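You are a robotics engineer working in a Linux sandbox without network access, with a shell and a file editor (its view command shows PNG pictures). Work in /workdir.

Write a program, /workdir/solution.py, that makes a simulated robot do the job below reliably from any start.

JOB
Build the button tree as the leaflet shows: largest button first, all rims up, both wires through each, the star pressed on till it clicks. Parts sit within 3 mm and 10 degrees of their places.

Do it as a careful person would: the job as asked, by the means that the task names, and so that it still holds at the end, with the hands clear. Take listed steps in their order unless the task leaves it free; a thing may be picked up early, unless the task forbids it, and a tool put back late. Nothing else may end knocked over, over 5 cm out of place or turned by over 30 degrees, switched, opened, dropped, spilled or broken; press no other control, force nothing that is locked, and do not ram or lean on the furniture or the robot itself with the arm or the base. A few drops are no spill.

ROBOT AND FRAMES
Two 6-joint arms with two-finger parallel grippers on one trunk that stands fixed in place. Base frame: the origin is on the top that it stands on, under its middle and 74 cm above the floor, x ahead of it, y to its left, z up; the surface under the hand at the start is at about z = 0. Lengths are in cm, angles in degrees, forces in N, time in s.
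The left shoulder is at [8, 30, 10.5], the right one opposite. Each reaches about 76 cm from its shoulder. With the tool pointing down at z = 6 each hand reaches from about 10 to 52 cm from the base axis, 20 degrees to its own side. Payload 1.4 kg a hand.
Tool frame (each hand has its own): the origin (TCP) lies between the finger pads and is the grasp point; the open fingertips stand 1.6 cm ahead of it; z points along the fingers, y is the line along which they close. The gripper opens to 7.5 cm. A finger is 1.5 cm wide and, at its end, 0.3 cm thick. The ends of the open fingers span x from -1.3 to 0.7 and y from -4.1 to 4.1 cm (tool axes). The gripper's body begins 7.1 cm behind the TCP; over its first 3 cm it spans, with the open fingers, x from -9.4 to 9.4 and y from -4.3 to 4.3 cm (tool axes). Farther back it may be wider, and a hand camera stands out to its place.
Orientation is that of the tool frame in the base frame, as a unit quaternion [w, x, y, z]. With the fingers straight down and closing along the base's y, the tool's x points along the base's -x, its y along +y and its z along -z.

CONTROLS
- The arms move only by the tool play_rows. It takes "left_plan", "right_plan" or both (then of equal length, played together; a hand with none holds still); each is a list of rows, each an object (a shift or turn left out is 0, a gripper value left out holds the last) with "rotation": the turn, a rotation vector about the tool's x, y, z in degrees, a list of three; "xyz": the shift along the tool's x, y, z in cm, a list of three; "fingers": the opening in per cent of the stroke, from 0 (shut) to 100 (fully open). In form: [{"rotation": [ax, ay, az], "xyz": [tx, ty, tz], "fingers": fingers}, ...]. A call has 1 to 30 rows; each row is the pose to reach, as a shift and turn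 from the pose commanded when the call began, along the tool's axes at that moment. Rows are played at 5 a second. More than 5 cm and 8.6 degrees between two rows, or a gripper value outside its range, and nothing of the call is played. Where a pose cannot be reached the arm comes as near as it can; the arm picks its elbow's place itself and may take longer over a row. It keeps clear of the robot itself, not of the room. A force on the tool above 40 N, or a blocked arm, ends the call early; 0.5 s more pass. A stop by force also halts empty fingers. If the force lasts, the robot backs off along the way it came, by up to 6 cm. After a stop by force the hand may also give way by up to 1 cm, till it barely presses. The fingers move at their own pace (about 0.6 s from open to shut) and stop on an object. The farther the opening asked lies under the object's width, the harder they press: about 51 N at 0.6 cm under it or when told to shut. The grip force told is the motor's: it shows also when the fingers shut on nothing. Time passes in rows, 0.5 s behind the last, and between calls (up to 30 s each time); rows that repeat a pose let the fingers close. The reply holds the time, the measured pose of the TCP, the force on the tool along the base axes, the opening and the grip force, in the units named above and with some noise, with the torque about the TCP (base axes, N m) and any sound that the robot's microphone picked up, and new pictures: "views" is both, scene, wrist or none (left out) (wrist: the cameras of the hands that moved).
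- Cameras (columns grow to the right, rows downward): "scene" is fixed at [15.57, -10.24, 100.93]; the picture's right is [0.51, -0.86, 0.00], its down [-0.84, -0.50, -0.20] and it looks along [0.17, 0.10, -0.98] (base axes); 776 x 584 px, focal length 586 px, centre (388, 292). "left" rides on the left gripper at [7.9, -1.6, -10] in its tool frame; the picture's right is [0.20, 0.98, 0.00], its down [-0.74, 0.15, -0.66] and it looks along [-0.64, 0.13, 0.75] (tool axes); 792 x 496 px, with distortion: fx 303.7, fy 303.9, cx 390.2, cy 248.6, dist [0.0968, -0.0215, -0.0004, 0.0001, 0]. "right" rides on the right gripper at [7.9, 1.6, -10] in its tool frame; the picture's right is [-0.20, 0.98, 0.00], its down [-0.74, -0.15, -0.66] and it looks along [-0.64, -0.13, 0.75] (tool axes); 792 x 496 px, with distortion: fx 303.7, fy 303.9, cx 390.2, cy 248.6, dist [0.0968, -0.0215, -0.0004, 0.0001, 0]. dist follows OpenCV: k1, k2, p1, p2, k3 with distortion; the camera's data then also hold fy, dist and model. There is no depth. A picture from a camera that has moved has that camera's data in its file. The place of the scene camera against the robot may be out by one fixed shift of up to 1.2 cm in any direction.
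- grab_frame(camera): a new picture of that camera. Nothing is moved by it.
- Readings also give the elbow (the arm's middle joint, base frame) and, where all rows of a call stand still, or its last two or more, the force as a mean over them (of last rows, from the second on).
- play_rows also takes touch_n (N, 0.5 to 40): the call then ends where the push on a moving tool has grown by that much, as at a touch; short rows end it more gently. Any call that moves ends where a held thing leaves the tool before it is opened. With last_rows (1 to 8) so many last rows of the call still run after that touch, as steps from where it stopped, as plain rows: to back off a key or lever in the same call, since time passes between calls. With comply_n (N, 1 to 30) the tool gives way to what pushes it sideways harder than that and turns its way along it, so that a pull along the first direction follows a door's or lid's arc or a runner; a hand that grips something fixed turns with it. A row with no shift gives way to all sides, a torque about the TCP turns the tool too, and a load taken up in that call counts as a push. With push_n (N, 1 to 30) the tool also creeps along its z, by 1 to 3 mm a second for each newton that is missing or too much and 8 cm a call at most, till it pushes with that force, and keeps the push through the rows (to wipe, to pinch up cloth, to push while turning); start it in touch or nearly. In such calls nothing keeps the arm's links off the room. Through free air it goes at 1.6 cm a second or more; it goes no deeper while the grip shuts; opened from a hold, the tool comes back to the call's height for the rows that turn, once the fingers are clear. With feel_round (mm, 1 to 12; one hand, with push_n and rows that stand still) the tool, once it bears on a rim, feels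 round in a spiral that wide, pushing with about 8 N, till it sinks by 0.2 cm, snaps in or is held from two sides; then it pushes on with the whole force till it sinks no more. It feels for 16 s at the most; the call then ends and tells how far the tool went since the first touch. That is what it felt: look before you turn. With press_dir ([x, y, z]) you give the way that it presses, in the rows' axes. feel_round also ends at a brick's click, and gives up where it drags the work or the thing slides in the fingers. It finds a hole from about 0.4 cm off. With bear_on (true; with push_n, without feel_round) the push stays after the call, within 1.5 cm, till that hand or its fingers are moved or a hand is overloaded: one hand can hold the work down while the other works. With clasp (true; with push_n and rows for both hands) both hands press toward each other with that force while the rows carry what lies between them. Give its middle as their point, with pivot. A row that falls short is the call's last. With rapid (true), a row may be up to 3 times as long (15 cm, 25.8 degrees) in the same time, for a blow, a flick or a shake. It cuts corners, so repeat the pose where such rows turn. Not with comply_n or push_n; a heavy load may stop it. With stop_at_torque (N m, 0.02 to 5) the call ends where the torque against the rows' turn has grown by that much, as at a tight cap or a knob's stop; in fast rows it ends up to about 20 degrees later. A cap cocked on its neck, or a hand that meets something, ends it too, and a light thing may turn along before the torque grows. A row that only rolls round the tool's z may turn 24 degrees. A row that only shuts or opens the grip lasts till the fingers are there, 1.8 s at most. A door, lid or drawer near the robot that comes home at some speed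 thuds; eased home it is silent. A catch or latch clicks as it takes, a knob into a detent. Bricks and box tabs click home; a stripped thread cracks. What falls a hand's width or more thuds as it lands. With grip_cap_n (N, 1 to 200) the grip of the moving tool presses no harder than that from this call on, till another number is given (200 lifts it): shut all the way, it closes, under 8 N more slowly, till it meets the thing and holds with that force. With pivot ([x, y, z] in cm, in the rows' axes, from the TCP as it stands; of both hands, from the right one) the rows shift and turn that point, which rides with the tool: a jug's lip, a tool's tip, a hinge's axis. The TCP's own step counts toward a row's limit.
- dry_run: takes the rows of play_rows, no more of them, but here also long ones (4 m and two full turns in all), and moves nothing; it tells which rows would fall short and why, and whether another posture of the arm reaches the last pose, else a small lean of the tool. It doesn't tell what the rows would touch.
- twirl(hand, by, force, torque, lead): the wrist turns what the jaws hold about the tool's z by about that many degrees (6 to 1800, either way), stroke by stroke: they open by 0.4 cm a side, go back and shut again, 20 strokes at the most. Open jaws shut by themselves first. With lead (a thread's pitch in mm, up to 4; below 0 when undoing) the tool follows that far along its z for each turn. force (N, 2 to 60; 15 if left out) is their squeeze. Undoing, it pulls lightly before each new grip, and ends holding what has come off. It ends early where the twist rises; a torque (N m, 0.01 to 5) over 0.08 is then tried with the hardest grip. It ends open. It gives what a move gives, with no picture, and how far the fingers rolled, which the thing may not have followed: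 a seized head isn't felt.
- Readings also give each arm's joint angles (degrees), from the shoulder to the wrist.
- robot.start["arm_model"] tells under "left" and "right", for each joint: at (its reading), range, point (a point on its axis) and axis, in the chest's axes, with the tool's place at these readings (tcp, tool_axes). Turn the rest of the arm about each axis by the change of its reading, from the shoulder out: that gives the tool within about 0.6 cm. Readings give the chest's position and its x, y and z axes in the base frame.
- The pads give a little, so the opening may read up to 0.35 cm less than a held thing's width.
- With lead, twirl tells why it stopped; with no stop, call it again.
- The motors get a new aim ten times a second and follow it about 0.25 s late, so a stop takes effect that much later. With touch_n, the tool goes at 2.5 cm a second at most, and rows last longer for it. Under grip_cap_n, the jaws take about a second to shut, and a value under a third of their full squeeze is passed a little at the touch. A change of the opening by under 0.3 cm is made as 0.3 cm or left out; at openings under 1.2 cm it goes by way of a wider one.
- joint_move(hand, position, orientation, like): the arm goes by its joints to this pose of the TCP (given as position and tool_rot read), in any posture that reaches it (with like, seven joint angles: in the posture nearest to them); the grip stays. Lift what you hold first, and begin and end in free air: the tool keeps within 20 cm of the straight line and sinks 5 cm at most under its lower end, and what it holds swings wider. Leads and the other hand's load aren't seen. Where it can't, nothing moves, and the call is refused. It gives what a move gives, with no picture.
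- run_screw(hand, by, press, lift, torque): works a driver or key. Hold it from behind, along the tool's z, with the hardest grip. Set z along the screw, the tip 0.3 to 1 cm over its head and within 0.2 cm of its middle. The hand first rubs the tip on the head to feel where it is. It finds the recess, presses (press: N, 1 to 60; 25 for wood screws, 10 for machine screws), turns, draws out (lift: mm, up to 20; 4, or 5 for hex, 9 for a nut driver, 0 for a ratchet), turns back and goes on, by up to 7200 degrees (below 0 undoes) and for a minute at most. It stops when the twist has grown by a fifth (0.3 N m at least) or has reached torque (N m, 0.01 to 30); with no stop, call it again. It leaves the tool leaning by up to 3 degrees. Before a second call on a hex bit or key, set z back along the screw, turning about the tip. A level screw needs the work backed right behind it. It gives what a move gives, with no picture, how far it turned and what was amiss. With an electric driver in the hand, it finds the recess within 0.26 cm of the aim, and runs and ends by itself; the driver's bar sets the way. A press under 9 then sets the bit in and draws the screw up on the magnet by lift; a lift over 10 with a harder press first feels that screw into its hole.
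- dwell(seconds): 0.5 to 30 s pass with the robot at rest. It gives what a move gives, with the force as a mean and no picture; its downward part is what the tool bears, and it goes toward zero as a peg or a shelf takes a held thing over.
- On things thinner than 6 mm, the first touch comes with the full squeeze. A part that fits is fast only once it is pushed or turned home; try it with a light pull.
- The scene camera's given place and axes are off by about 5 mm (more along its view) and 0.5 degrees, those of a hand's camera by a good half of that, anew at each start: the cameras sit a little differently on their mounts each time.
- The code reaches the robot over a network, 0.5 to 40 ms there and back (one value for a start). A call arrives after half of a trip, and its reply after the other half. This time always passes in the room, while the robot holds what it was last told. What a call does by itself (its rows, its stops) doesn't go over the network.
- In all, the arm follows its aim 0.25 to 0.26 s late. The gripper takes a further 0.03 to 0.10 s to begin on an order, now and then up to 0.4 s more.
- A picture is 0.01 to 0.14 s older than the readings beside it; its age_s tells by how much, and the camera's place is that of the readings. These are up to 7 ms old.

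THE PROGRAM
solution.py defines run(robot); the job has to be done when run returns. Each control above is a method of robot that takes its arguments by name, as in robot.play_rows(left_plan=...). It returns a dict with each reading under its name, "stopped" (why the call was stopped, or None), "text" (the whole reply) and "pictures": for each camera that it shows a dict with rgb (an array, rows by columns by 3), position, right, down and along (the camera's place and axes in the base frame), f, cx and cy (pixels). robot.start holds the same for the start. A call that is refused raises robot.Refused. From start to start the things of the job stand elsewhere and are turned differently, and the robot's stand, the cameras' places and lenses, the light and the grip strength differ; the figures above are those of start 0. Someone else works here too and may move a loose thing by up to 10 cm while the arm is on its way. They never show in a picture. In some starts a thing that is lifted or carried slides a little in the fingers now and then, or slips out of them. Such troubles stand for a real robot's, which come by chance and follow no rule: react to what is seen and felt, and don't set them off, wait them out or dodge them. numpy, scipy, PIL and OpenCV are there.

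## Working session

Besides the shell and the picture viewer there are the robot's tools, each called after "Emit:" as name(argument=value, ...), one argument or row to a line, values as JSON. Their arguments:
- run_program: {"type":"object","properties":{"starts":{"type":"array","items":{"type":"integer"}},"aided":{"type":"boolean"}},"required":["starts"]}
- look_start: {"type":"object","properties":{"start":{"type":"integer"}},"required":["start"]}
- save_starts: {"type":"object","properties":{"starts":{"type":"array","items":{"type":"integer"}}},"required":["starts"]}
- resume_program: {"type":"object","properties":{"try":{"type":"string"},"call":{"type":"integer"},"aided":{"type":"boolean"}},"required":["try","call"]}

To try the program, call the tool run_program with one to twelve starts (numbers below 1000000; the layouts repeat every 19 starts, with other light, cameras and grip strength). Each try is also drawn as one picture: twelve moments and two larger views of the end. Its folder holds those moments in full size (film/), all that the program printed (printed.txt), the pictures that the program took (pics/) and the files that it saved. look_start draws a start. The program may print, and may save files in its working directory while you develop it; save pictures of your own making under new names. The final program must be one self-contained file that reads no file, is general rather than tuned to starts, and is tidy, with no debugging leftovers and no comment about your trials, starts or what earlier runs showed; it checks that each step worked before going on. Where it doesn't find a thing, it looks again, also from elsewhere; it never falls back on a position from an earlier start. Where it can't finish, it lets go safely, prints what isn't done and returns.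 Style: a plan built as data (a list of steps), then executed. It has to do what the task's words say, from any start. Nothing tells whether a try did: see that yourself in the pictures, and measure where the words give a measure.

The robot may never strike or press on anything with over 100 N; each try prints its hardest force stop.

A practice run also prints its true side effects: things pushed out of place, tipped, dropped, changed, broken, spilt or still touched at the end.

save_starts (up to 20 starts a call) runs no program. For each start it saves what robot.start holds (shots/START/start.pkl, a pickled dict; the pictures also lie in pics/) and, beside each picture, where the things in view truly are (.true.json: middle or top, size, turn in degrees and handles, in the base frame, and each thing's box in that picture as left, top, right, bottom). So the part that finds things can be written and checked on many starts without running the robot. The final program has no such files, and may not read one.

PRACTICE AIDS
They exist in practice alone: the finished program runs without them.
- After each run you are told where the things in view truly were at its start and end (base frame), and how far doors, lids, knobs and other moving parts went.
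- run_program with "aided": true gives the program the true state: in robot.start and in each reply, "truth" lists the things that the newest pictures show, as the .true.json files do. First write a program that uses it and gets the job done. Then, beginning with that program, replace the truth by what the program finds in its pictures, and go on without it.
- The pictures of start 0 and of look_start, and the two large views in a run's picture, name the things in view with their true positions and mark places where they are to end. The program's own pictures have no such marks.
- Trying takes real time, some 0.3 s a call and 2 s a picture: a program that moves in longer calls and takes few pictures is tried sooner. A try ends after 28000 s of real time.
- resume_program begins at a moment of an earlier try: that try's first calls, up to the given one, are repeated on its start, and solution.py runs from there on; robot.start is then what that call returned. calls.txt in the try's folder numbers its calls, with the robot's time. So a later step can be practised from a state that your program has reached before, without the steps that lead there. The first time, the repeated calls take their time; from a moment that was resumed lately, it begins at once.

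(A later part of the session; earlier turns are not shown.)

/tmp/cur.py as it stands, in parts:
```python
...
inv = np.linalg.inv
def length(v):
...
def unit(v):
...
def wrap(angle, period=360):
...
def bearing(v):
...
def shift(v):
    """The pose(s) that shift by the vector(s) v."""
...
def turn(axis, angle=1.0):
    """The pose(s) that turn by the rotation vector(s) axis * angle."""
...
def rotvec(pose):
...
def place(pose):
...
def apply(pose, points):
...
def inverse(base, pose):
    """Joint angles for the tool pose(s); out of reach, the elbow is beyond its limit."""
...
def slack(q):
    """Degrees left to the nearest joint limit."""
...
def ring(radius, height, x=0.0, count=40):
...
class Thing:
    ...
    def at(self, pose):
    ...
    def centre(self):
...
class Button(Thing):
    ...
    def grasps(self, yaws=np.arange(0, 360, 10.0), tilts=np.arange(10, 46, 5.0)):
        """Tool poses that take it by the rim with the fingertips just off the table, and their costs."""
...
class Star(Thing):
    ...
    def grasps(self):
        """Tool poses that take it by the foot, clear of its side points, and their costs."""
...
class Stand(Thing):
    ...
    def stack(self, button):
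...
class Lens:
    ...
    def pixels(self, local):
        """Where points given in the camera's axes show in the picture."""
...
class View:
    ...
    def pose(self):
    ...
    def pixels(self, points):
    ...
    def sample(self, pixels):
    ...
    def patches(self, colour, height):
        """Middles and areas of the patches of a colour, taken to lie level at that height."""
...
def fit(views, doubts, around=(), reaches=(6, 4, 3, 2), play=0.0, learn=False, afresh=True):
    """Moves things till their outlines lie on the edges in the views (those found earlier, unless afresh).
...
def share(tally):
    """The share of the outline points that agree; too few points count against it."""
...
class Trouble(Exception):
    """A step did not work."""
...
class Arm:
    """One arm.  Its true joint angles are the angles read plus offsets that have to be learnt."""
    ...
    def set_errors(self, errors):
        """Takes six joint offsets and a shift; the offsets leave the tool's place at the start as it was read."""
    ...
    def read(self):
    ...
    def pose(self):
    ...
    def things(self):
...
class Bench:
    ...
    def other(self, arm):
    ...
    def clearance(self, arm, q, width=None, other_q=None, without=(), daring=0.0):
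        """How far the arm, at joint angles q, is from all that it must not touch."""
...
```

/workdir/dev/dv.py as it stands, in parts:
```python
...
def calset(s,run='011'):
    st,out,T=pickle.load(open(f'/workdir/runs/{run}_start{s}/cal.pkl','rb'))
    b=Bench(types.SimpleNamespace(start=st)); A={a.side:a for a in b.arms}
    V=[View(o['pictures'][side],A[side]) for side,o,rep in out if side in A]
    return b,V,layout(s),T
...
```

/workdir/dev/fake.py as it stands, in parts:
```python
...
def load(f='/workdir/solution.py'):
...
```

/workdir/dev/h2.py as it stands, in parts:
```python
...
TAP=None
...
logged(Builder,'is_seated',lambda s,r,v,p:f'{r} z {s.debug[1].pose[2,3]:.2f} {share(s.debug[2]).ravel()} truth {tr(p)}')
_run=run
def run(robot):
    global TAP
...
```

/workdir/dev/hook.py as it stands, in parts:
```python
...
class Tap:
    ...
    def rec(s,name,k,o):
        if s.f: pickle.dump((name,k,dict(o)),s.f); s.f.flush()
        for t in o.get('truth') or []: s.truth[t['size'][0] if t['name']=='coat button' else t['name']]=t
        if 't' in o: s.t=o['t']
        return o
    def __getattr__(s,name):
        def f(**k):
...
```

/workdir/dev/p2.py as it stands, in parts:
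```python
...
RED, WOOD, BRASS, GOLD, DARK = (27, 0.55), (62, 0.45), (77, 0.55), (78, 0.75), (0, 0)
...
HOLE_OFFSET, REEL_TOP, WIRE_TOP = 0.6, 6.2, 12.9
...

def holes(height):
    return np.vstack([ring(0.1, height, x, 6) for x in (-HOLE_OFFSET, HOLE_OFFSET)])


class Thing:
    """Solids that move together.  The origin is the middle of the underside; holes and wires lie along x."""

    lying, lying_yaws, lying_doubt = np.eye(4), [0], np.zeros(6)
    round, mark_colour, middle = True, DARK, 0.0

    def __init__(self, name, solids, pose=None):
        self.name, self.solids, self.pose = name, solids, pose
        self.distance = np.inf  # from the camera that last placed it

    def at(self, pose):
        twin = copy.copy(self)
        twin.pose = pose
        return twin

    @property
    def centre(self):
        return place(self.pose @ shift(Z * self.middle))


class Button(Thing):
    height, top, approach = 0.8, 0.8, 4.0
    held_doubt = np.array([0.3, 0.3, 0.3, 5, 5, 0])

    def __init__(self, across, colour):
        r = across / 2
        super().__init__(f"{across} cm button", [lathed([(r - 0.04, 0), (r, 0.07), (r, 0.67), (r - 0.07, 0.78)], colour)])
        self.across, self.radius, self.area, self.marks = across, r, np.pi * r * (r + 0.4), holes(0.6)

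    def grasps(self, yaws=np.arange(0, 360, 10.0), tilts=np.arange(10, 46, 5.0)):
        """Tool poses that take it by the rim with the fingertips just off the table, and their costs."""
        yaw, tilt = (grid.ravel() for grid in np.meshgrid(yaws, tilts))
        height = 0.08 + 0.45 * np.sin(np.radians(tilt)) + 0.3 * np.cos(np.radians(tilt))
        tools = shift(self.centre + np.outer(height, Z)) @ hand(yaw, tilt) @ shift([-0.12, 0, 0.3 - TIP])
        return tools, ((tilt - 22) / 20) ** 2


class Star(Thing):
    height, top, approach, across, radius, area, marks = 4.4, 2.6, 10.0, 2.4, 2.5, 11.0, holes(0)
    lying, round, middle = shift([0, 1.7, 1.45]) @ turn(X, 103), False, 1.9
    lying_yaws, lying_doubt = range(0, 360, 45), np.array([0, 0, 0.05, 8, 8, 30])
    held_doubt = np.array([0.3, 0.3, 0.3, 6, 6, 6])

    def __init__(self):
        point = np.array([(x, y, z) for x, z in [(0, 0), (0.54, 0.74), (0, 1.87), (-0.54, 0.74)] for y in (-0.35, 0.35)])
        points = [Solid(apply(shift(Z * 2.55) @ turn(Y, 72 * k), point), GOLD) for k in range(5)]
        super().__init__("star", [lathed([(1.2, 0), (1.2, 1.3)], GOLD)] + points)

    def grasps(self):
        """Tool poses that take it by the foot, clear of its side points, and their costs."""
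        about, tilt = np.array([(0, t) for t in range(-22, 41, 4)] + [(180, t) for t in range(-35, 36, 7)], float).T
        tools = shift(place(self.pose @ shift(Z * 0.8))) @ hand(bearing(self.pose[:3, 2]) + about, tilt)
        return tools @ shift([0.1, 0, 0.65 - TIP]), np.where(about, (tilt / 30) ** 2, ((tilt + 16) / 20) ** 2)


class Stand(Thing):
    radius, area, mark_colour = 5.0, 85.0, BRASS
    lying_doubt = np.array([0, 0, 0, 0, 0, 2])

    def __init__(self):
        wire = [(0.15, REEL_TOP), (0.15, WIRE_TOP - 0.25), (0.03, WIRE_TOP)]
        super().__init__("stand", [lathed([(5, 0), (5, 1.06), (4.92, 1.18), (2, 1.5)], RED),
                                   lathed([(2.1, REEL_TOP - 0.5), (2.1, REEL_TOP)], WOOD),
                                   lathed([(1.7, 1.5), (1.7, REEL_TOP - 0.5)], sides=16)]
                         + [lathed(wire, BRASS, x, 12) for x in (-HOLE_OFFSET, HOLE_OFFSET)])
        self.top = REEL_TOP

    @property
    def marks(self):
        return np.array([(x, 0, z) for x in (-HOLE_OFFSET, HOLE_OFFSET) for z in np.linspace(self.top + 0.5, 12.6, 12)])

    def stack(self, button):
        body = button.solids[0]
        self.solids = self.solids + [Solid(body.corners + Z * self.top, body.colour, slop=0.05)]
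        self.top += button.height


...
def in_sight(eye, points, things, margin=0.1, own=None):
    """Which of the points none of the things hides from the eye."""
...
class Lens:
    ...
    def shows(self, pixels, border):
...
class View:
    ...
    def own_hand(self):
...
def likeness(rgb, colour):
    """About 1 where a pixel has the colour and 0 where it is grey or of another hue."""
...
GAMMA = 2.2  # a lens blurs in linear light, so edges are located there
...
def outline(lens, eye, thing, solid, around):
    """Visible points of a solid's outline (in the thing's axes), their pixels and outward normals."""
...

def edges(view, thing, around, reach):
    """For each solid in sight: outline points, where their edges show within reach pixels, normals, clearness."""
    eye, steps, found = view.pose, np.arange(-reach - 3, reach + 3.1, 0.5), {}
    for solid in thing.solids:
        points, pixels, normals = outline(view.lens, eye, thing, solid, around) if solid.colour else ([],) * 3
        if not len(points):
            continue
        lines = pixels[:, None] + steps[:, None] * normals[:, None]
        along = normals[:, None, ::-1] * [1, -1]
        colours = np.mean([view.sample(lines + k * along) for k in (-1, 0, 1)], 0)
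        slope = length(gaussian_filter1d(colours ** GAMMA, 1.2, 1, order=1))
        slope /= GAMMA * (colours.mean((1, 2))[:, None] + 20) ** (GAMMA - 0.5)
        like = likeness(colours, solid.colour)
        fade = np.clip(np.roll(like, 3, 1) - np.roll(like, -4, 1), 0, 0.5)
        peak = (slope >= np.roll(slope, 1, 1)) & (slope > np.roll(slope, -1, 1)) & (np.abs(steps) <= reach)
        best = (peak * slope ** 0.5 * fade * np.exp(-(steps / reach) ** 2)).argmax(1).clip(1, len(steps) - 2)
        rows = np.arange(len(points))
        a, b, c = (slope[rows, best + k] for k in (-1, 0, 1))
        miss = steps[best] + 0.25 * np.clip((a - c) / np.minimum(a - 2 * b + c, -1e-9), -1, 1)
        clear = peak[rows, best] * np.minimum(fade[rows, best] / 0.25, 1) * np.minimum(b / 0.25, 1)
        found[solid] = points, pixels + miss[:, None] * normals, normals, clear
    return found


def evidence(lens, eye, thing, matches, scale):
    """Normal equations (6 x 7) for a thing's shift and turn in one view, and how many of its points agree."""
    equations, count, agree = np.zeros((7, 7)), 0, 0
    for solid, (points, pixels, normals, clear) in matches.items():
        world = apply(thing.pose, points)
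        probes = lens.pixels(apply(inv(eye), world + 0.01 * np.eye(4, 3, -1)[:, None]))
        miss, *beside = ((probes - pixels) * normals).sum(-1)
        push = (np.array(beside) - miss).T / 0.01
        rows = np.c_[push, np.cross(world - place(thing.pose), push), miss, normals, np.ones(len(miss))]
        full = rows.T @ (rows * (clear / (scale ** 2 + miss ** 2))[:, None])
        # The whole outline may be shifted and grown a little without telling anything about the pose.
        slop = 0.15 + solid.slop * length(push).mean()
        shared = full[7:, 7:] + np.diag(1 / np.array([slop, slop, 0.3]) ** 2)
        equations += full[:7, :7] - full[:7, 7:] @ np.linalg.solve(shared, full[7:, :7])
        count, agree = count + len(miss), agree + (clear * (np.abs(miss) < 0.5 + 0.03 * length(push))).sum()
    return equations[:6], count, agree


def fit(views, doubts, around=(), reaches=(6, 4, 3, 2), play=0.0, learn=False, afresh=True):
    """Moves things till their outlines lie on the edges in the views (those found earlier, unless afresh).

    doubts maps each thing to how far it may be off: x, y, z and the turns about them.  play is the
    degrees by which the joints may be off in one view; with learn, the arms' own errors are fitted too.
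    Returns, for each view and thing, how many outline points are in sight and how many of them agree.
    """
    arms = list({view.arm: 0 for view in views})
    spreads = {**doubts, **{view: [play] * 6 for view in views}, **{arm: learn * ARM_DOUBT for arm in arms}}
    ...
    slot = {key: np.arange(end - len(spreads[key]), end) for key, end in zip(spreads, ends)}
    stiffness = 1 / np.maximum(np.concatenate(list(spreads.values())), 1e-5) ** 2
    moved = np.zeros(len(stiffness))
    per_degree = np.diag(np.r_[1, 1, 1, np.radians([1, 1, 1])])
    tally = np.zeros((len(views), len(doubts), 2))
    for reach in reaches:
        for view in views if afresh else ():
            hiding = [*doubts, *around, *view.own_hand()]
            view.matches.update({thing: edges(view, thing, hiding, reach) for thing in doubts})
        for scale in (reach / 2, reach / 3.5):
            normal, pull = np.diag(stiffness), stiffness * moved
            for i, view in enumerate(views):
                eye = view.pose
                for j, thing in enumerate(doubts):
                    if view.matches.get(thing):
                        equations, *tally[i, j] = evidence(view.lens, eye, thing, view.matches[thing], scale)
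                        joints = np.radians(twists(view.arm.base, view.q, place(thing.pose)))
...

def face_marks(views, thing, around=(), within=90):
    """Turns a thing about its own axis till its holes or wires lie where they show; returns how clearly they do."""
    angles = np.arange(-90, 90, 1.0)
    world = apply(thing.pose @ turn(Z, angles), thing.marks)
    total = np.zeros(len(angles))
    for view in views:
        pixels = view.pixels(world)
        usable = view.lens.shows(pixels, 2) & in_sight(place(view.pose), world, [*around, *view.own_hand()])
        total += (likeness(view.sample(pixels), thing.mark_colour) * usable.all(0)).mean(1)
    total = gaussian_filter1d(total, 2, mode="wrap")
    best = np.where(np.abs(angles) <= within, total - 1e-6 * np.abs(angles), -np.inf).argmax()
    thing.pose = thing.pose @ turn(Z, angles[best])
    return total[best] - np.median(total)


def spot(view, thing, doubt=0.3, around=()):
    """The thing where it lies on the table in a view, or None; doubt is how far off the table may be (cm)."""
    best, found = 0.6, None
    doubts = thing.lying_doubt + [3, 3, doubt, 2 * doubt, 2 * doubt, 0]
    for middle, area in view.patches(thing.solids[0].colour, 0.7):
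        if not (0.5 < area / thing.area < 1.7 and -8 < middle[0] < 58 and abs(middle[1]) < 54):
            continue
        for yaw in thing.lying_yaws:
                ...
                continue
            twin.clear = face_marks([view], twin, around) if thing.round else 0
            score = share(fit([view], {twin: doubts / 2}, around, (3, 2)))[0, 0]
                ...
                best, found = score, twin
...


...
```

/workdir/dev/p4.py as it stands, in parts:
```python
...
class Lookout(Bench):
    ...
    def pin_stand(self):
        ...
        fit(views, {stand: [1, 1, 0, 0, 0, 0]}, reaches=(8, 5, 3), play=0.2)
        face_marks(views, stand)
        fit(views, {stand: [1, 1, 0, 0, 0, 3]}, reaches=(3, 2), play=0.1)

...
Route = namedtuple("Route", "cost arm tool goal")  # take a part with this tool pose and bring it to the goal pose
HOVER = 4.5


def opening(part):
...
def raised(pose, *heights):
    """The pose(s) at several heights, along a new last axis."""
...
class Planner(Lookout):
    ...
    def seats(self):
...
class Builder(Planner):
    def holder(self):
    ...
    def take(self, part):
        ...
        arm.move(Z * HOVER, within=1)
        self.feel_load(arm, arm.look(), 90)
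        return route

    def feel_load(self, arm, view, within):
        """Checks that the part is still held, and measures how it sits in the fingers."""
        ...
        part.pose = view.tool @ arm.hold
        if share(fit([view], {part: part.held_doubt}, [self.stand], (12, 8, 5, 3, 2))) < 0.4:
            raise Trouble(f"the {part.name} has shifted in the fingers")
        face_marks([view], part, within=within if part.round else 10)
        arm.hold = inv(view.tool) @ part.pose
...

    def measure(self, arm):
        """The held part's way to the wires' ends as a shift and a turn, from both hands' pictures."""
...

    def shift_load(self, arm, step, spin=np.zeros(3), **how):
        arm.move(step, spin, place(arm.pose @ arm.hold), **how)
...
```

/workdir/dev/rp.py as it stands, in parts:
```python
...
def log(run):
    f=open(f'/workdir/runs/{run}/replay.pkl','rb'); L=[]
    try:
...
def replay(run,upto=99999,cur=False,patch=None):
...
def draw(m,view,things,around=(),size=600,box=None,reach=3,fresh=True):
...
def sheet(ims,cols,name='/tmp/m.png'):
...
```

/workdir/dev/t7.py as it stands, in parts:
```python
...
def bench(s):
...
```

View /tmp/m.png

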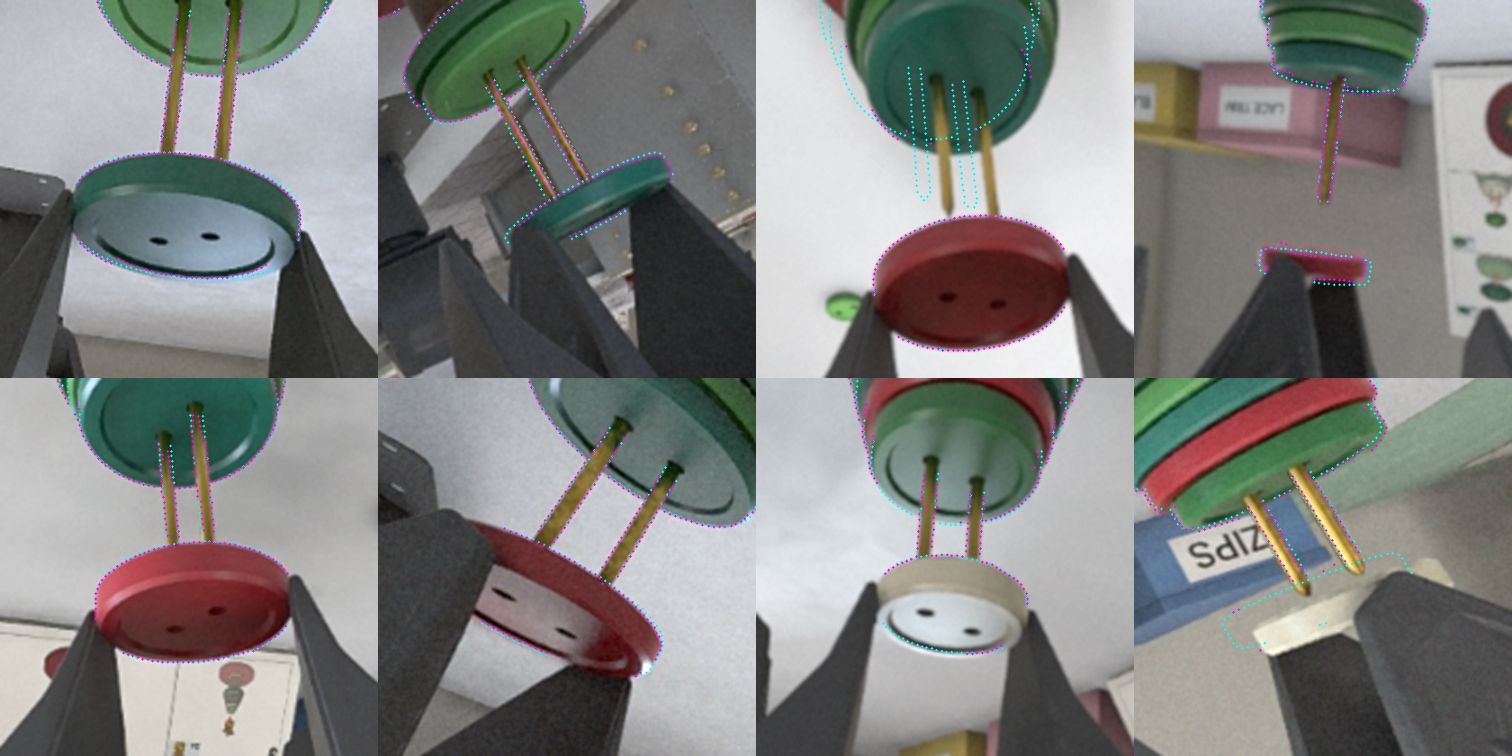

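```bash
cd /workdir/dev; cat >> hook.py <<'EOF'
def pkey(p): return p and (p.across if isinstance(p,Button) else 'tree '+p.name)
def export(b):
    import inspect
    return dict(tag=[f.function for f in inspect.stack(0)[2:9] if f.function not in ('g','f','look','rec','<lambda>')],depth=b.depth,stand=b.stand.pose,top=b.stand.top,
        loose={pkey(p):(p.pose,p.distance) for p in b.loose},
        arms={a.side:dict(errors=a.errors,mount=a.mount,hold=a.hold,load=pkey(a.load),aim=a.aim,reply={k:v for k,v in a.reply.items() if k not in('pictures','truth')}) for a in b.arms})
EOF
python3 - <<'EOF'
s=open('/workdir/dev/hook.py').read()
s=s.replace("""        if s.f: pickle.dump((name,k,dict(o)),s.f); s.f.flush()
        for t in o.get('truth') or []: s.truth[t['size'][0] if t['name']=='coat button' else t['name']]=t
""","""        for t in o.get('truth') or []: s.truth[t['size'][0] if t['name']=='coat button' else t['name']]=t
        if s.f: pickle.dump((name,k,dict(o,**(dict(state=export(s.b),truths=dict(s.truth)) if name=='grab_frame' else {}))),s.f); s.f.flush()
""")
open('/workdir/dev/hook.py','w').write(s)
s=open('/workdir/dev/h2.py').read()
s=s.replace("_run=run\n","_i0=Builder.__init__\ndef _i(s,robot): TAP.b=s; _i0(s,robot)\nBuilder.__init__=_i\n_run=run\n")
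open('/workdir/dev/h2.py','w').write(s)
EOF
cat > conv.py <<'EOF'
from rp import *
import rp
for run in sys.argv[1:]:
    out={}
    def patch(m):
        src=open('/workdir/dev/hook.py').read(); exec(src[src.index('def pkey'):],m.__dict__); i0=m.Builder.__init__; l0=m.Arm.look
        def init(s,*a): m.B=s; i0(s,*a)
        def look(s):
            v=l0(s); out[m.TAP.n]=dict(state=(lambda:m.export(m.B))(),truths=dict(m.TAP.truth)); return v
        m.Builder.__init__=init; m.Arm.look=look
    replay(run,patch=patch); L=log(run)
    with open(f'/workdir/runs/{run}/replay.pkl','wb') as f:
        for n,(a,k,o) in enumerate(L): pickle.dump((a,k,dict(o,**out.get(n,{}))),f)
EOF
cat > ds.py <<'EOF'
# snapshots with the present code: from ds import *
from dv import *
from rp import log
import rp,glob,os
class Stub:
    def __init__(s,L): s.L=L; s.start=L[0][2]; s.n=0
    def grab_frame(s,camera):
        while s.L[s.n][0]!='grab_frame' or s.L[s.n][1]['camera']!=camera: s.n+=1
        s.n+=1; return s.L[s.n-1][2]
def key(p): return p.across if isinstance(p,Button) else 'tree '+p.name
def shots(L,*tags): return [n for n,e in enumerate(L) if 'state' in e[2] and tuple(e[2]['state']['tag'][:len(tags)])==tags]
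def step(b,n):
    b.robot.n=n; S=b.robot.L[n][2]['state']
    for a in b.arms: a.reply=S['arms'][a.side]['reply']; a.aim=S['arms'][a.side]['aim']
def restore(L,n):
    b=Builder(Stub(L)); S=L[n][2]['state']; step(b,n); b.depth=S['depth']; b.stand.pose=S['stand']; P={key(p):p for p in b.loose}
    for k,p in P.items():
        if k in S['loose']: p.pose,p.distance=S['loose'][k]
        else:
            b.loose.remove(p)
            if p.round: b.stand.stack(p)
    for a in b.arms:
        A=S['arms'][a.side]; a.set_errors(A['errors']); a.mount,a.hold,a.load=A['mount'],A['hold'],P.get(A['load'])
    return b
def truth(L,n,p):
    t=L[n][2]['truths'].get(key(p)); return t and (np.array(t['centre']),t['yaw'],t['tilt'])
def runs(*pats): return [os.path.basename(r) for p in pats for r in sorted(glob.glob('/workdir/runs/'+p))]
M=types.SimpleNamespace(apply=apply,edges=edges)
def show(*a,**k): return rp.draw(M,*a,**k)
EOF
export OMP_NUM_THREADS=1; (python3 conv.py 014_start3 014_start0 014_start6 & python3 conv.py 014_start12 014_start10 014_start1; wait) > /dev/null; cat > a2.py <<'EOF'
from ds import *
L=log('014_start3'); print([(n,L[n][2]['state']['tag'][:2]) for n in shots(L)][13:18]); ims=[]
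for n in shots(L,'take')[:4]:
    b=restore(L,n); a=[a for a in b.arms if a.side==L[n][1]['camera']][0]; v=a.look(); p=b.loose[0]
    print(n,[(m.round(1),round(A/p.area,2)) for m,A in v.patches(p.solids[0].colour,.7)]); ims.append(cv2.resize(L[n][2]['pictures'][a.side]['rgb'],None,fx=.7,fy=.7))
sheet(ims,2)
EOF
python3 a2.py
```

```text
[(32, ['take', 'add']), (34, ['view_of', 'search']), (36, ['view_of', 'search']), (38, ['view_of', 'search']), (40, ['view_of', 'search'])]
32 [(array([ 44.5, -21.1,   0. ]), 0.86)]
80 [(array([ 44.5, -21. ,   0. ]), 0.85)]
154 [(array([41.4,  9.7,  0. ]), 0.05), (array([31.7, 17.7,  0. ]), 0.83)]
166 [(array([ 44.6, -21. ,   0. ]), 0.86)]
```

View /tmp/m.png

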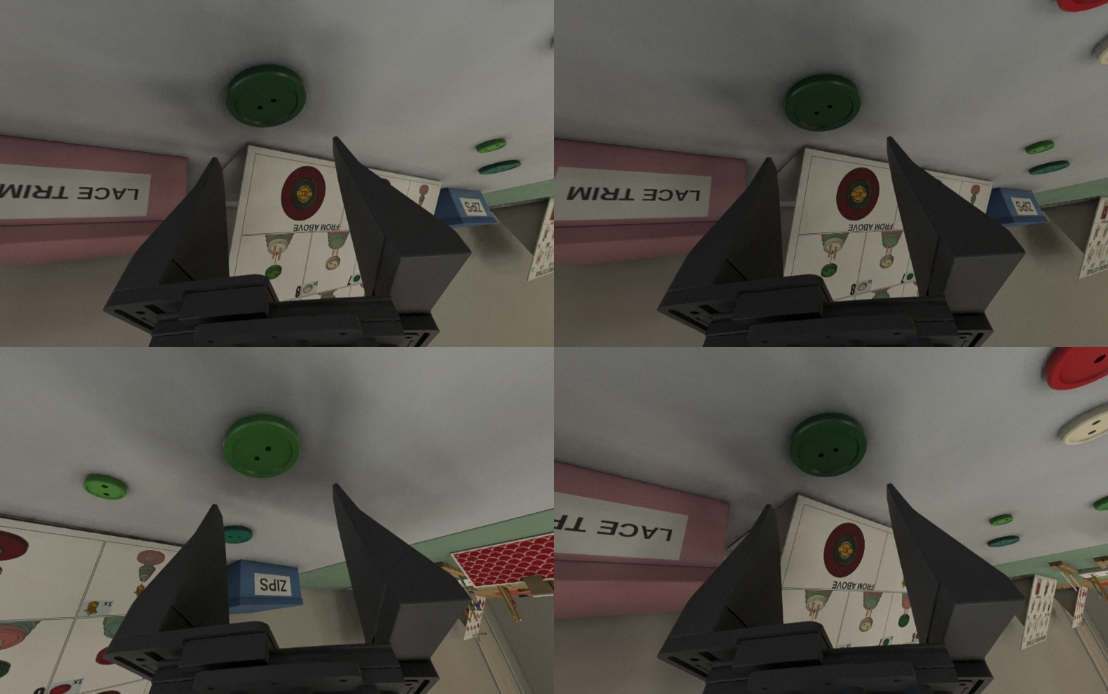

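```bash
cd /workdir/dev; cat > a3.py <<'EOF'
from ds import *
L=log('014_start3'); ims=[]
for n in (32,80):
    b=restore(L,n); a=b.arms[1]; v=a.look(); p=b.loose[0]; m=v.patches(p.solids[0].colour,.7)[0][0]
    t=p.at(shift(m)); d=np.array([3,3,.3,.6,.6,0]); print(share(fit([v],{t:d},(),(4+40*2.9/15,5,3))),share(fit([v],{t:d/2},(),(3,2))),t.pose[:3,3],rotvec(t.pose))
    P,Mx,N,W=list(v.matches[t].values())[0]; print(W[::4].round(1),((v.pixels(apply(t.pose,P))-Mx)*N).sum(1)[::4].round(1))
    ims.append(show(v,[t],size=500)); print(np.median(v.image),v.sample(v.pixels(apply(t.pose,ring(2.8,.78,count=6)))[None]))
sheet(ims,2)
EOF
python3 a3.py
```

```text
[[0.91]] [[0.91]] [ 45.02 -20.78  -0.2 ] [-0.22  0.26  0.  ]
[1.  1.  1.  1.  1.  1.  1.  1.  1.  1.  1.  1.  1.  1.  1.  1.  1.  0.8 1.  1.  1.  1.  1.  1.  1.  1.  1.  1.  1.  1.  0.9 1.  1. ] [-0.1  0.2  0.  -0.1  0.1 -0.  -0.1  0.   0.1 -0.  -0.1 -0.   0.   0.3  0.4 -0.3  1.1 -0.3 -0.5 -0.2  0.   0.1  0.4  0.3  0.4  0.3  0.1  0.  -0.1 -0.2 -0.3  1.3 -0.3]
94.82353 [[[46.48 52.24 44.66]
  [53.43 57.73 50.49]
  [34.97 48.26 36.14]
  [26.28 44.82 27.87]
  [29.11 45.17 33.64]
  [28.88 37.25 27.79]]]
[[0.91]] [[0.91]] [ 45.02 -20.72  -0.2 ] [-0.26  0.25  0.  ]
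[1.  1.  1.  1.  1.  1.  1.  0.9 1.  1.  1.  1.  1.  1.  1.  1.  1.  1.  1.  1.  1.  1.  1.  1.  1.  1.  1.  1.  0.9 1.  1. ] [-0.3  0.1  0.1  0.2 -0.   0.   0.1 -0.1 -0.  -0.1  0.1  0.1  0.1 -0.  -0.3  1.3 -0.2 -0.7  0.1  0.  -0.1  0.1  0.2  0.1  0.3 -0.1 -0.2 -0.3 -0.3  0.9 -0.1]
85.41667 [[[43.6  47.45 41.74]
  [56.29 61.19 56.73]
  [35.97 44.61 35.35]
  [25.66 41.4  25.43]
  [24.64 39.15 29.21]
  [26.81 34.48 24.97]]]
```

View /tmp/m.png

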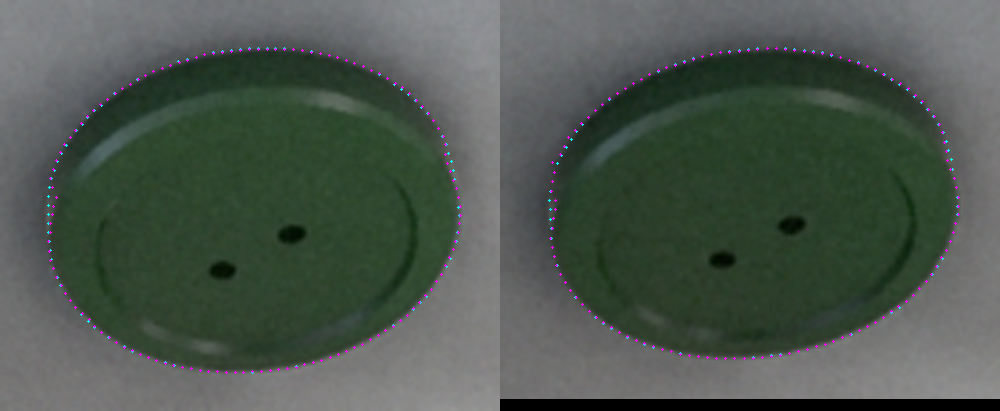

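```bash
cd /workdir/dev; python3 - <<'EOF'
s=open('p2.py').read()
a=s.index('def edges('); b=s.index('def evidence(')
s=s[:a]+'''def edges(view, thing, around, reach, lenience=0.0):
    """For each solid in sight: outline points, where their edges show within reach pixels, normals, clearness.

    An edge counts as far as the solid's colour ends at it; lenience is what it counts without that.
    """
    eye, steps, profiles = view.pose, np.arange(-reach - 3, reach + 3.1, 0.5), {}
    shifts = np.stack(np.meshgrid(*[np.arange(-reach, reach + 0.1, max(0.5, reach / 12))] * 2), -1).reshape(-1, 2)
    shifts = shifts[length(shifts) <= reach]
    votes = np.zeros(len(shifts))
    for solid in thing.solids:
        points, pixels, normals = outline(view.lens, eye, thing, solid, around) if solid.colour else ([],) * 3
        if not len(points):
            continue
        lines = pixels[:, None] + steps[:, None] * normals[:, None]
        along = normals[:, None, ::-1] * [1, -1]
        colours = np.mean([view.sample(lines + k * along) for k in (-1, 0, 1)], 0)
        slope = length(gaussian_filter1d(colours ** GAMMA, 1.2, 1, order=1))
        slope /= GAMMA * (colours.mean((1, 2))[:, None] + 20) ** (GAMMA - 0.5)
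        like = likeness(colours, solid.colour)
        fade = 4 * np.clip(np.roll(like, 3, 1) - np.roll(like, -4, 1), 0, 0.5) + lenience
        peak = (slope >= np.roll(slope, 1, 1)) & (slope > np.roll(slope, -1, 1)) & (np.abs(steps) <= reach)
        clear = peak * np.minimum(fade, 1) * np.minimum(slope / 0.25, 1)
        at_shifts = np.rint(2 * (normals @ shifts.T - steps[0])).astype(int)
        votes += np.take_along_axis(gaussian_filter1d(clear, 1 + reach / 5, 1), at_shifts, 1).sum(0)
        profiles[solid] = points, pixels, normals, slope, peak * slope ** 0.5 * fade, clear
    agreed, found = shifts[(votes * (1 - 0.2 * (length(shifts) / reach) ** 2)).argmax()], {}
    for solid, (points, pixels, normals, slope, merit, clear) in profiles.items():
        near = np.exp(-((steps - (normals @ agreed)[:, None]) / (0.7 * reach)) ** 2)
        rows, best = np.arange(len(points)), (merit * near).argmax(1).clip(1, len(steps) - 2)
        a, b, c = (slope[rows, best + k] for k in (-1, 0, 1))
        miss = steps[best] + 0.25 * np.clip((a - c) / np.minimum(a - 2 * b + c, -1e-9), -1, 1)
        found[solid] = points, pixels + miss[:, None] * normals, normals, clear[rows, best]
    return found


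'''+s[b:]
s=s.replace('''play=0.0, learn=False, afresh=True):''','''play=0.0, lenience=0.0, learn=False, afresh=True):''')
s=s.replace('edges(view, thing, hiding, reach)','edges(view, thing, hiding, reach, lenience)')
a=s.index('def face_marks('); b=s.index('def spot(')
s=s[:a]+'''def face_wires(views, stand):
    """Turns the stand till its wires lie where they show."""
    angles = np.arange(-90, 90, 1.0)
    wires = [(x, 0, z) for x in (-HOLE_OFFSET, HOLE_OFFSET) for z in np.linspace(stand.top + 0.5, WIRE_TOP - 0.3, 12)]
    world = apply(stand.pose @ turn(Z, angles), np.array(wires))
    total = np.zeros(len(angles))
    for view in views:
        pixels = view.pixels(world)
        usable = view.lens.shows(pixels, 2) & in_sight(place(view.pose), world, view.own_hand())
        total += (likeness(view.sample(pixels), BRASS) * usable.all(0)).mean(1)
    stand.pose = stand.pose @ turn(Z, angles[gaussian_filter1d(total, 2, mode="wrap").argmax()])


def face_holes(view, part, within=90):
    """Turns a part about its axis till its holes lie on two dark spots; returns how dark these are."""
    cell = 0.02
    ticks = np.arange(-60, 61) * cell
    face = np.stack(np.meshgrid(ticks, ticks, [part.floor]), -1)[:, :, 0]
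    dark = likeness(view.sample(view.pixels(apply(part.pose, face))), DARK).astype(np.float32)
    spots = np.maximum(cv2.GaussianBlur(dark, (0, 0), 0.1 / cell) - cv2.GaussianBlur(dark, (0, 0), 0.22 / cell), 0)
    angles = np.arange(-within, within, 0.5)
    pairs = np.array([cv2.getRectSubPix(spots, (35, 35), 60 + hole) * cv2.getRectSubPix(spots, (35, 35), 60 - hole)
                      for hole in turn(Z, angles)[:, :2, 0] * HOLE_OFFSET / cell])
    part.pose = part.pose @ turn(Z, angles[pairs.max((1, 2)).argmax()])
    part.dbg = (np.array(np.unravel_index(pairs.argmax(), pairs.shape)[:0:-1]) - 17) * cell, angles[pairs.max((1, 2)).argmax()]
    return pairs.max() ** 0.5


'''+s[b:]
s=s.replace("twin.clear = face_marks([view], twin, around) if thing.round else 0","pass")
s=s.replace('''def holes(height):
    return np.vstack([ring(0.1, height, x, 6) for x in (-HOLE_OFFSET, HOLE_OFFSET)])


''','')
s=s.replace("round, mark_colour, middle = True, DARK, 0.0","round, middle = True, 0.0")
s=s.replace("height, top, approach = 0.8, 0.8, 4.0","height, top, floor, approach = 0.8, 0.8, 0.6, 4.0")
s=s.replace("self.across, self.radius, self.area, self.marks = across, r, np.pi * r * (r + 0.4), holes(0.6)","self.across, self.radius, self.area = across, r, np.pi * r * (r + 0.4)")
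s=s.replace("height, top, approach, across, radius, area, marks = 4.4, 2.6, 10.0, 2.4, 2.5, 11.0, holes(0)","height, top, floor, approach, across, radius, area = 4.4, 2.6, 0.0, 10.0, 2.4, 2.5, 11.0")
s=s.replace("radius, area, mark_colour = 5.0, 85.0, BRASS","radius, area = 5.0, 85.0")
s=s.replace('''    @property
    def marks(self):
        return np.array([(x, 0, z) for x in (-HOLE_OFFSET, HOLE_OFFSET) for z in np.linspace(self.top + 0.5, 12.6, 12)])

''','')
open('p2.py','w').write(s)
s=open('p4.py').read()
s=s.replace("face_marks(views, stand)","face_wires(views, stand)")
s=s.replace('''[self.stand], (12, 8, 5, 3, 2))) < 0.4:''','''[self.stand], (12, 6, 3, 2), lenience=LENIENCE)) < 0.4:''')
s=s.replace("face_marks([view], part, within=within if part.round else 10)","self.dark = face_holes(view, part, 90 if part.round else 10)")
s=s.replace("def feel_load(self, arm, view, within):","def feel_load(self, arm, view):").replace("self.feel_load(arm, arm.look(), 90)","self.feel_load(arm, arm.look())")
a=s.index('    def measure('); b=s.index('    def shift_load(')
s=s[:a]+'''    def measure(self, arm, earlier=()):
        """The held part's way to the wires' ends as a shift and a turn, and both hands' views that tell it."""
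        part, stand, hands = arm.load, self.stand, arm.things()
        own, side = views = arm.look(), self.other(arm).look()
        for view, before in zip(views, earlier):
            view.play = before.play
        self.feel_load(arm, own)
        wide = (6, 3) if earlier else (16, 8, 4)
        if share(fit([side], {stand: [0.5, 0.5, 0, 0, 0, 0]}, [part, *hands], wide, 0.2, LENIENCE)) < 0.35:
            self.stand_views = []
            raise Trouble("the stand is not where it was")
        fit([own], {stand: np.zeros(6)}, [part], (12, 6, 3), 0.3, LENIENCE)
        part.pose = own.tool @ arm.hold
        doubts = {part: part.held_doubt, stand: [0.3, 0.3, 0, 0, 0, 2]}
        tally = fit(views, doubts, hands, wide + (2,), 0.2, LENIENCE)
        self.dark = face_holes(own, part, 10)
        arm.hold = inv(own.tool) @ part.pose
        self.debug = own, side, tally
        if share(tally.sum(0)).min() < 0.45:
            raise Trouble(f"the {part.name} and the wires do not show clearly")
        goal = min(self.seats(), key=lambda seat: length(rotvec(seat @ inv(part.pose))))
        return stand.centre + Z * WIRE_TOP - place(part.pose), rotvec(goal @ inv(part.pose)), views

'''+s[b:]
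s=s.replace("HOVER = 4.5\n","HOVER = 4.5\nLENIENCE = 0.4\n")
open('p4.py','w').write(s)
EOF
cat > a4.py <<'EOF'
# servo accuracy on recorded thread episodes
from ds import *
import dv
def episodes(L):
    ns=shots(L,'measure'); E=[]
    for n in ns[::2]:
        S=L[n][2]['state']; k=[a['load'] for a in S['arms'].values() if a['load']][0]
        if not E or E[-1][0]!=k or n-E[-1][1][-1]>25: E.append((k,[]))
        E[-1][1].append(n)
    return E
def do(run):
    L=log(run); out=[]
    for k,ns in episodes(L):
        b=restore(L,ns[0]); arm=b.holder(); p=arm.load; V=()
        for n in ns[:8]:
            step(b,n)
            try: way,spin,V=b.measure(arm,V)
            except Trouble as e: out.append((run,n,k,str(e))); continue
            t,st=truth(L,n,p),truth(L,n,b.stand); c=place(p.pose@shift(Z*(.4 if p.round else 2.2)))
            e=(b.stand.centre-c)[:2]-(st[0]-t[0])[:2]; u=unit((c-place(V[0].pose))[:2])
            hv=(p.pose@turn(Z,-p.dbg[1]))[:2,:2]@p.dbg[0]
            out.append((run,n,k,np.r_[e@u,e@[-u[1],u[0]],c[2]-t[0][2],wrap(bearing(p.pose[:3,0])-t[1],180),wrap(bearing(b.stand.pose[:3,0])-st[1],180),np.degrees(np.arccos(p.pose[2,2]))-t[2],share(b.debug[2]).ravel(),b.dark,hv@u,hv@[-u[1],u[0]]]))
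    return out
if __name__=='__main__':
    import multiprocessing as mp
    R=sum(mp.Pool(2).map(do,runs(*sys.argv[1:])),[]); pickle.dump(R,open('/tmp/a4.pkl','wb'))
    A=np.array([r[3] for r in R if not isinstance(r[3],str)])
    print(len(A),'depth side z yawP yawS tilt | own part,stand side part,stand | dark holeoff'); print('mean',A.mean(0)); print('sd  ',A.std(0)); print('min ',A.min(0)); print('max ',A.max(0))
    for r in [r for r in R if isinstance(r[3],str) or max(abs(r[3][:2]))>.13 or abs(r[3][3]-r[3][4])>4.5 or abs(r[3][2])>.25][:14]: print(*r)
EOF
export OMP_NUM_THREADS=1; time python3 a4.py '014_*'
```

```text
125 depth side z yawP yawS tilt | own part,stand side part,stand | dark holeoff
mean [ 0.    0.01  0.02 -0.54 -0.31 -0.13  0.83  0.83  0.72  0.83  0.4   0.07 -0.01]
sd   [0.06 0.04 0.04 1.07 0.74 0.75 0.07 0.07 0.1  0.07 0.17 0.05 0.02]
min  [-0.27 -0.08 -0.1  -4.38 -2.14 -2.86  0.56  0.68  0.36  0.69  0.18  0.02 -0.06]
max  [0.17 0.09 0.12 1.83 1.61 2.31 0.93 0.94 0.88 0.96 0.83 0.24 0.06]
014_start0 44 5.8 [ 0.13 -0.08  0.05 -0.81 -0.24  0.93  0.78  0.89  0.57  0.96  0.3   0.04 -0.03]
014_start0 252 4.3 [ 0.17  0.02  0.12 -0.38 -0.76  1.41  0.91  0.75  0.48  0.7   0.29  0.02 -0.01]
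014_start1 88 5.3 [ 0.15  0.02  0.05 -1.66 -0.87  0.5   0.89  0.92  0.76  0.79  0.39  0.06 -0.02]
014_start1 91 5.3 [ 0.15 -0.05  0.03  0.63 -0.49  0.22  0.91  0.92  0.84  0.79  0.39  0.04 -0.  ]
014_start1 105 5.3 [ 0.15 -0.    0.07  0.02 -0.62 -0.37  0.91  0.9   0.71  0.81  0.38  0.06  0.01]
014_start1 115 5.3 [ 0.14  0.02  0.03  0.24 -0.49 -0.17  0.92  0.94  0.63  0.78  0.38  0.06  0.01]
014_start10 326 3.2 [-0.27  0.   -0.03 -3.72 -0.06  0.68  0.73  0.72  0.37  0.72  0.56  0.13  0.01]
014_start10 333 3.2 the 3.2 cm button and the wires do not show clearly
real	0m13.890s
user	0m25.140s
sys	0m0.722s
```

```bash
cd /workdir/dev; sed -i 's/0.8, 0.8, 0.6, 4.0/0.8, 0.8, 0.64, 4.0/' p2.py; cat > a5.py <<'EOF'
from a4 import *
ims=[]
for a in sys.argv[1:]:
    run,n0=a.split(':'); n0=int(n0); L=log(run); k,ns=[e for e in episodes(L) if n0 in e[1]][0]
    b=restore(L,ns[0]); arm=b.holder(); V=()
    for n in ns[:ns.index(n0)+1]:
        step(b,n)
        try: w,s,V=b.measure(arm,V)
        except Trouble as e: print(e)
    own,side,t=b.debug; print(a,share(t).ravel(),t[...,0].ravel(),own.play,side.play)
    for v in (own,side):
        c=v.pixels((arm.load.centre-Z*.8)[None])[0]; r=3.3*303/length(place(v.pose)-arm.load.centre); ims.append(show(v,[arm.load,b.stand],arm.things() if v is side else [],size=380,box=np.r_[c-r,c+r],fresh=False))
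sheet(ims,4)
EOF
python3 a5.py 014_start10:322 014_start10:326 014_start0:252 014_start1:105
```

```text
014_start10:322 [0.77 0.8  0.65 0.71] [ 60. 230.  62. 302.] [-0.68 -0.17  0.09  0.25  0.34  0.31] [-0.06  0.26  0.17  0.12 -0.34 -0.26]
014_start10:326 [0.73 0.72 0.37 0.72] [ 59. 262.  61. 301.] [-0.63 -0.15  0.01  0.26  0.39  0.29] [-0.04  0.35  0.14  0.07 -0.4  -0.3 ]
014_start0:252 [0.91 0.75 0.48 0.7 ] [ 82. 270.  43. 189.] [-0.38  0.22  0.08  0.37 -0.46 -0.06] [ 0.04  0.42  0.48  0.19 -0.18  0.18]
014_start1:105 [0.91 0.9  0.71 0.8 ] [104. 279.  49. 268.] [-0.33 -0.11  0.43 -0.5  -0.23 -0.32] [ 0.29 -0.01  0.01 -0.03 -0.1  -0.14]
```

View /tmp/m.png

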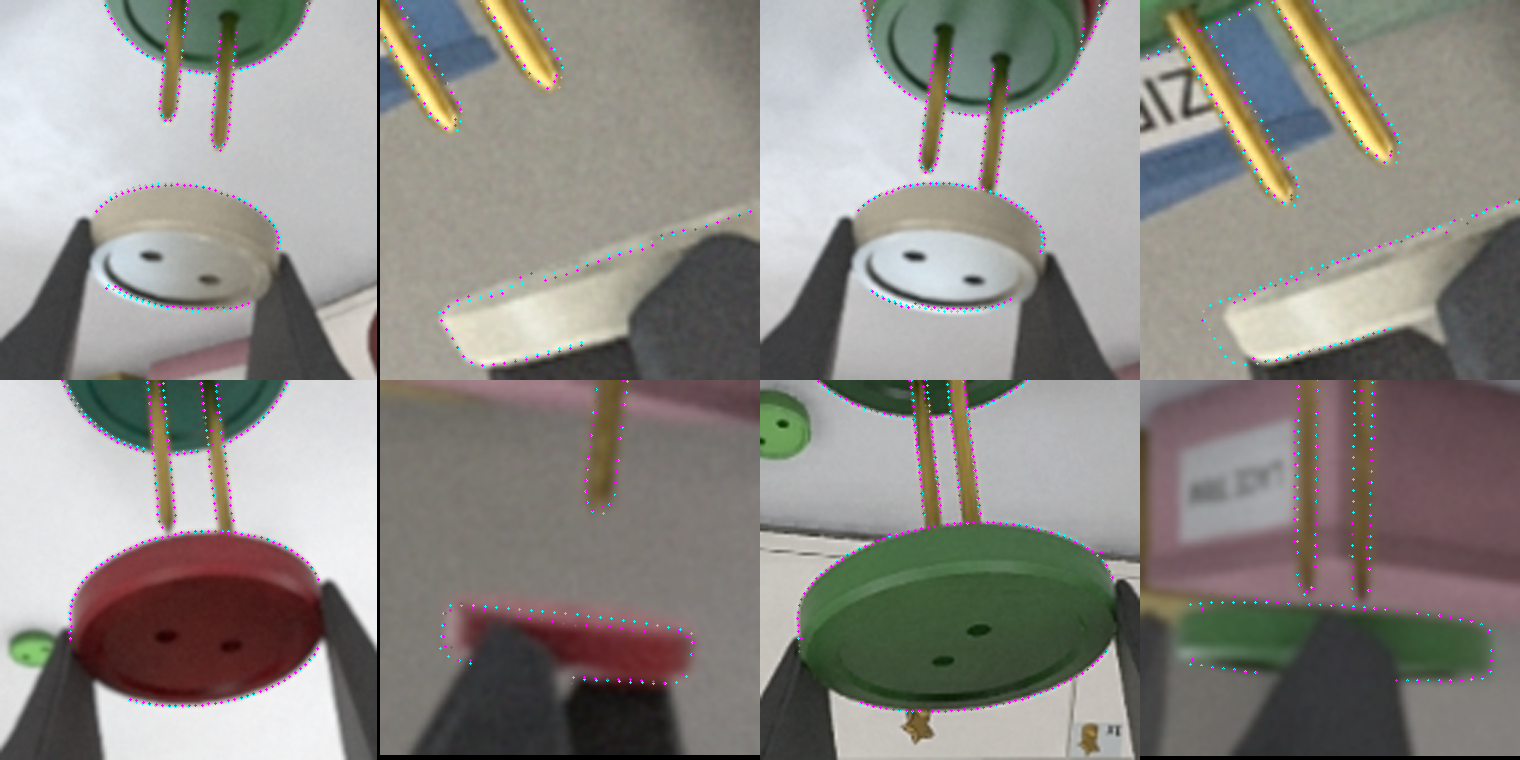

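```bash
cd /workdir/dev; cat > a6.py <<'EOF'
from t7 import *
for s,k in ((7,4),(8,7),(11,7),(15,7),(2,7),(0,7),(4,7),(12,7),(7,7)):
    b=bench(s)
    for p in b.loose[:k]: b.loose.remove(p); b.stand.stack(p)
    p=b.loose[0]; print(s,p.name,p.centre,'yaw',round(bearing(p.pose[:3,0])),'stand',b.stand.centre[:2],round(bearing(b.stand.pose[:3,0])),'depth',b.depth)
    tools,c=p.grasps()
    for a in b.arms:
        q=inverse(a.base,raised(tools,0,HOVER)); sp=slack(q).min(1); room=b.clearance(a,q,opening(p),[b.other(a).rest],[p],1.0).min(1)
        o=f'  {a.side} take: reach {(sp>2.5).sum()} both {((sp>2.5)&(room>1.25)).sum()} bestroom {room[sp>2.5].max(initial=-9):.1f} | tree'
        for g in b.seats():
            rise=WIRE_TOP-b.stand.top; q=inverse(a.base,raised(g@inv(p.pose)@tools,0,rise,rise+p.approach)); sp=slack(q).min(1); room=b.clearance(a,q,opening(p),[b.other(a).rest],[p,b.stand],1.0).min(1)
            o+=f' reach {(sp>2.5).sum()} both {((sp>2.5)&(room>1.25)).sum()} room {room[sp>2.5].max(initial=-9):.1f} slack {sp.max():.0f};'
        print(o)
EOF
python3 a6.py; grep -v '^  File\|^    ' ../runs/013_start6/say.txt | grep 'route\|5.8 cm button:' | cut -c1-180
```

```text
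7 3.8 cm button [13.9 34.9  0. ] yaw 109 stand [26.4  5.7] 137 depth 43.1
  left take: reach 121 both 0 bestroom -0.7 | tree reach 113 both 113 room 8.5 slack 43; reach 113 both 113 room 8.5 slack 43;
  right take: reach 2 both 0 bestroom -2.8 | tree reach 79 both 79 room 8.5 slack 53; reach 79 both 79 room 8.5 slack 53;
8 star [ 12.9  -22.5    1.02] yaw -86 stand [ 42.8 -16.9] 50 depth 45.0
  left take: reach 0 both 0 bestroom -9.0 | tree reach 7 both 4 room 4.0 slack 53; reach 0 both 0 room -9.0 slack -65;
  right take: reach 16 both 0 bestroom 0.1 | tree reach 4 both 2 room 3.6 slack 16; reach 0 both 0 room -9.0 slack -65;
11 star [  3.   -16.1    1.02] yaw -178 stand [32.6 10.9] 144 depth 38.0
  left take: reach 5 both 0 bestroom -2.3 | tree reach 0 both 0 room -9.0 slack -36; reach 0 both 0 room -9.0 slack -37;
  right take: reach 16 both 0 bestroom -2.3 | tree reach 5 both 4 room 4.0 slack 39; reach 0 both 0 room -9.0 slack -67;
15 star [ 29.3  -28.2    1.02] yaw -5 stand [16.8  6.7] -38 depth 41.2
  left take: reach 0 both 0 bestroom -9.0 | tree reach 0 both 0 room -9.0 slack -11; reach 0 both 0 room -9.0 slack -48;
  right take: reach 24 both 24 bestroom 2.4 | tree reach 0 both 0 room -9.0 slack -69; reach 4 both 0 room 0.6 slack 21;
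2 star [ 12.8  -21.5    1.02] yaw -13 stand [39.3  5.4] -69 depth 45.7
  left take: reach 6 both 3 bestroom 2.2 | tree reach 0 both 0 room -9.0 slack -62; reach 4 both 4 room 3.9 slack 10;
  right take: reach 13 both 0 bestroom 0.9 | tree reach 0 both 0 room -9.0 slack -66; reach 5 both 4 room 4.0 slack 45;
0 star [ 12.2  -15.6    1.02] yaw 144 stand [20.7  1.7] 138 depth 49.8
  left take: reach 5 both 2 bestroom 1.7 | tree reach 0 both 0 room -9.0 slack -57; reach 0 both 0 room -9.0 slack -10;
  right take: reach 17 both 0 bestroom 0.5 | tree reach 4 both 4 room 4.0 slack 14; reach 0 both 0 room -9.0 slack -70;
4 star [ 23.7  -11.7    1.02] yaw -166 stand [39.6  7.8] -139 depth 39.6
  left take: reach 5 both 5 bestroom 2.3 | tree reach 0 both 0 room -9.0 slack -69; reach 4 both 4 room 4.0 slack 23;
  right take: reach 22 both 22 bestroom 2.4 | tree reach 0 both 0 room -9.0 slack -40; reach 0 both 0 room -9.0 slack -49;
12 star [15.4  -7.9   1.02] yaw -1 stand [18.1  5. ] -16 depth 38.0
  left take: reach 12 both 0 bestroom -1.2 | tree reach 4 both 4 room 4.0 slack 9; reach 0 both 0 room -9.0 slack -68;
  right take: reach 9 both 4 bestroom 2.3 | tree reach 0 both 0 room -9.0 slack -70; reach 4 both 4 room 4.0 slack 15;
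7 star [ 28.1  -22.6    1.02] yaw -46 stand [26.4  5.7] 137 depth 43.1
  left take: reach 0 both 0 bestroom -9.0 | tree reach 0 both 0 room -9.0 slack -43; reach 0 both 0 room -9.0 slack -29;
  right take: reach 9 both 9 bestroom 2.4 | tree reach 4 both 4 room 4.0 slack 24; reach 0 both 0 room -9.0 slack -69;
  5.8 cm button: e[0.32 0.07] z0.01 yaw e-0
[46s #22-22 cpu0.1] route 5.8 cm button left cost 1.3 goal [31.38  4.63  6.2 ] tilt 25 q [-57.  46. -25.  47.  11. -25.] 5.8 cm button: e[0.32 0.07] z0.01 yaw e-0
[61s #25-25 cpu0.1] route 5.8 cm button left cost 1.2 goal [31.39  4.62  6.2 ] tilt 25 q [-57.  46. -26.  47.  11. -25.] 5.8 cm button: e[ 0.28 -0.13] z0.06 yaw e0
[110s #71-71 cpu0.1] route 5.3 cm button right cost 1.3 goal [31.38  4.64  7.  ] tilt 25 q [ 84.  44. -22.  50. -17.  42.] 5.3 cm button: e[0.36 0.17] z0.02 yaw e2
```

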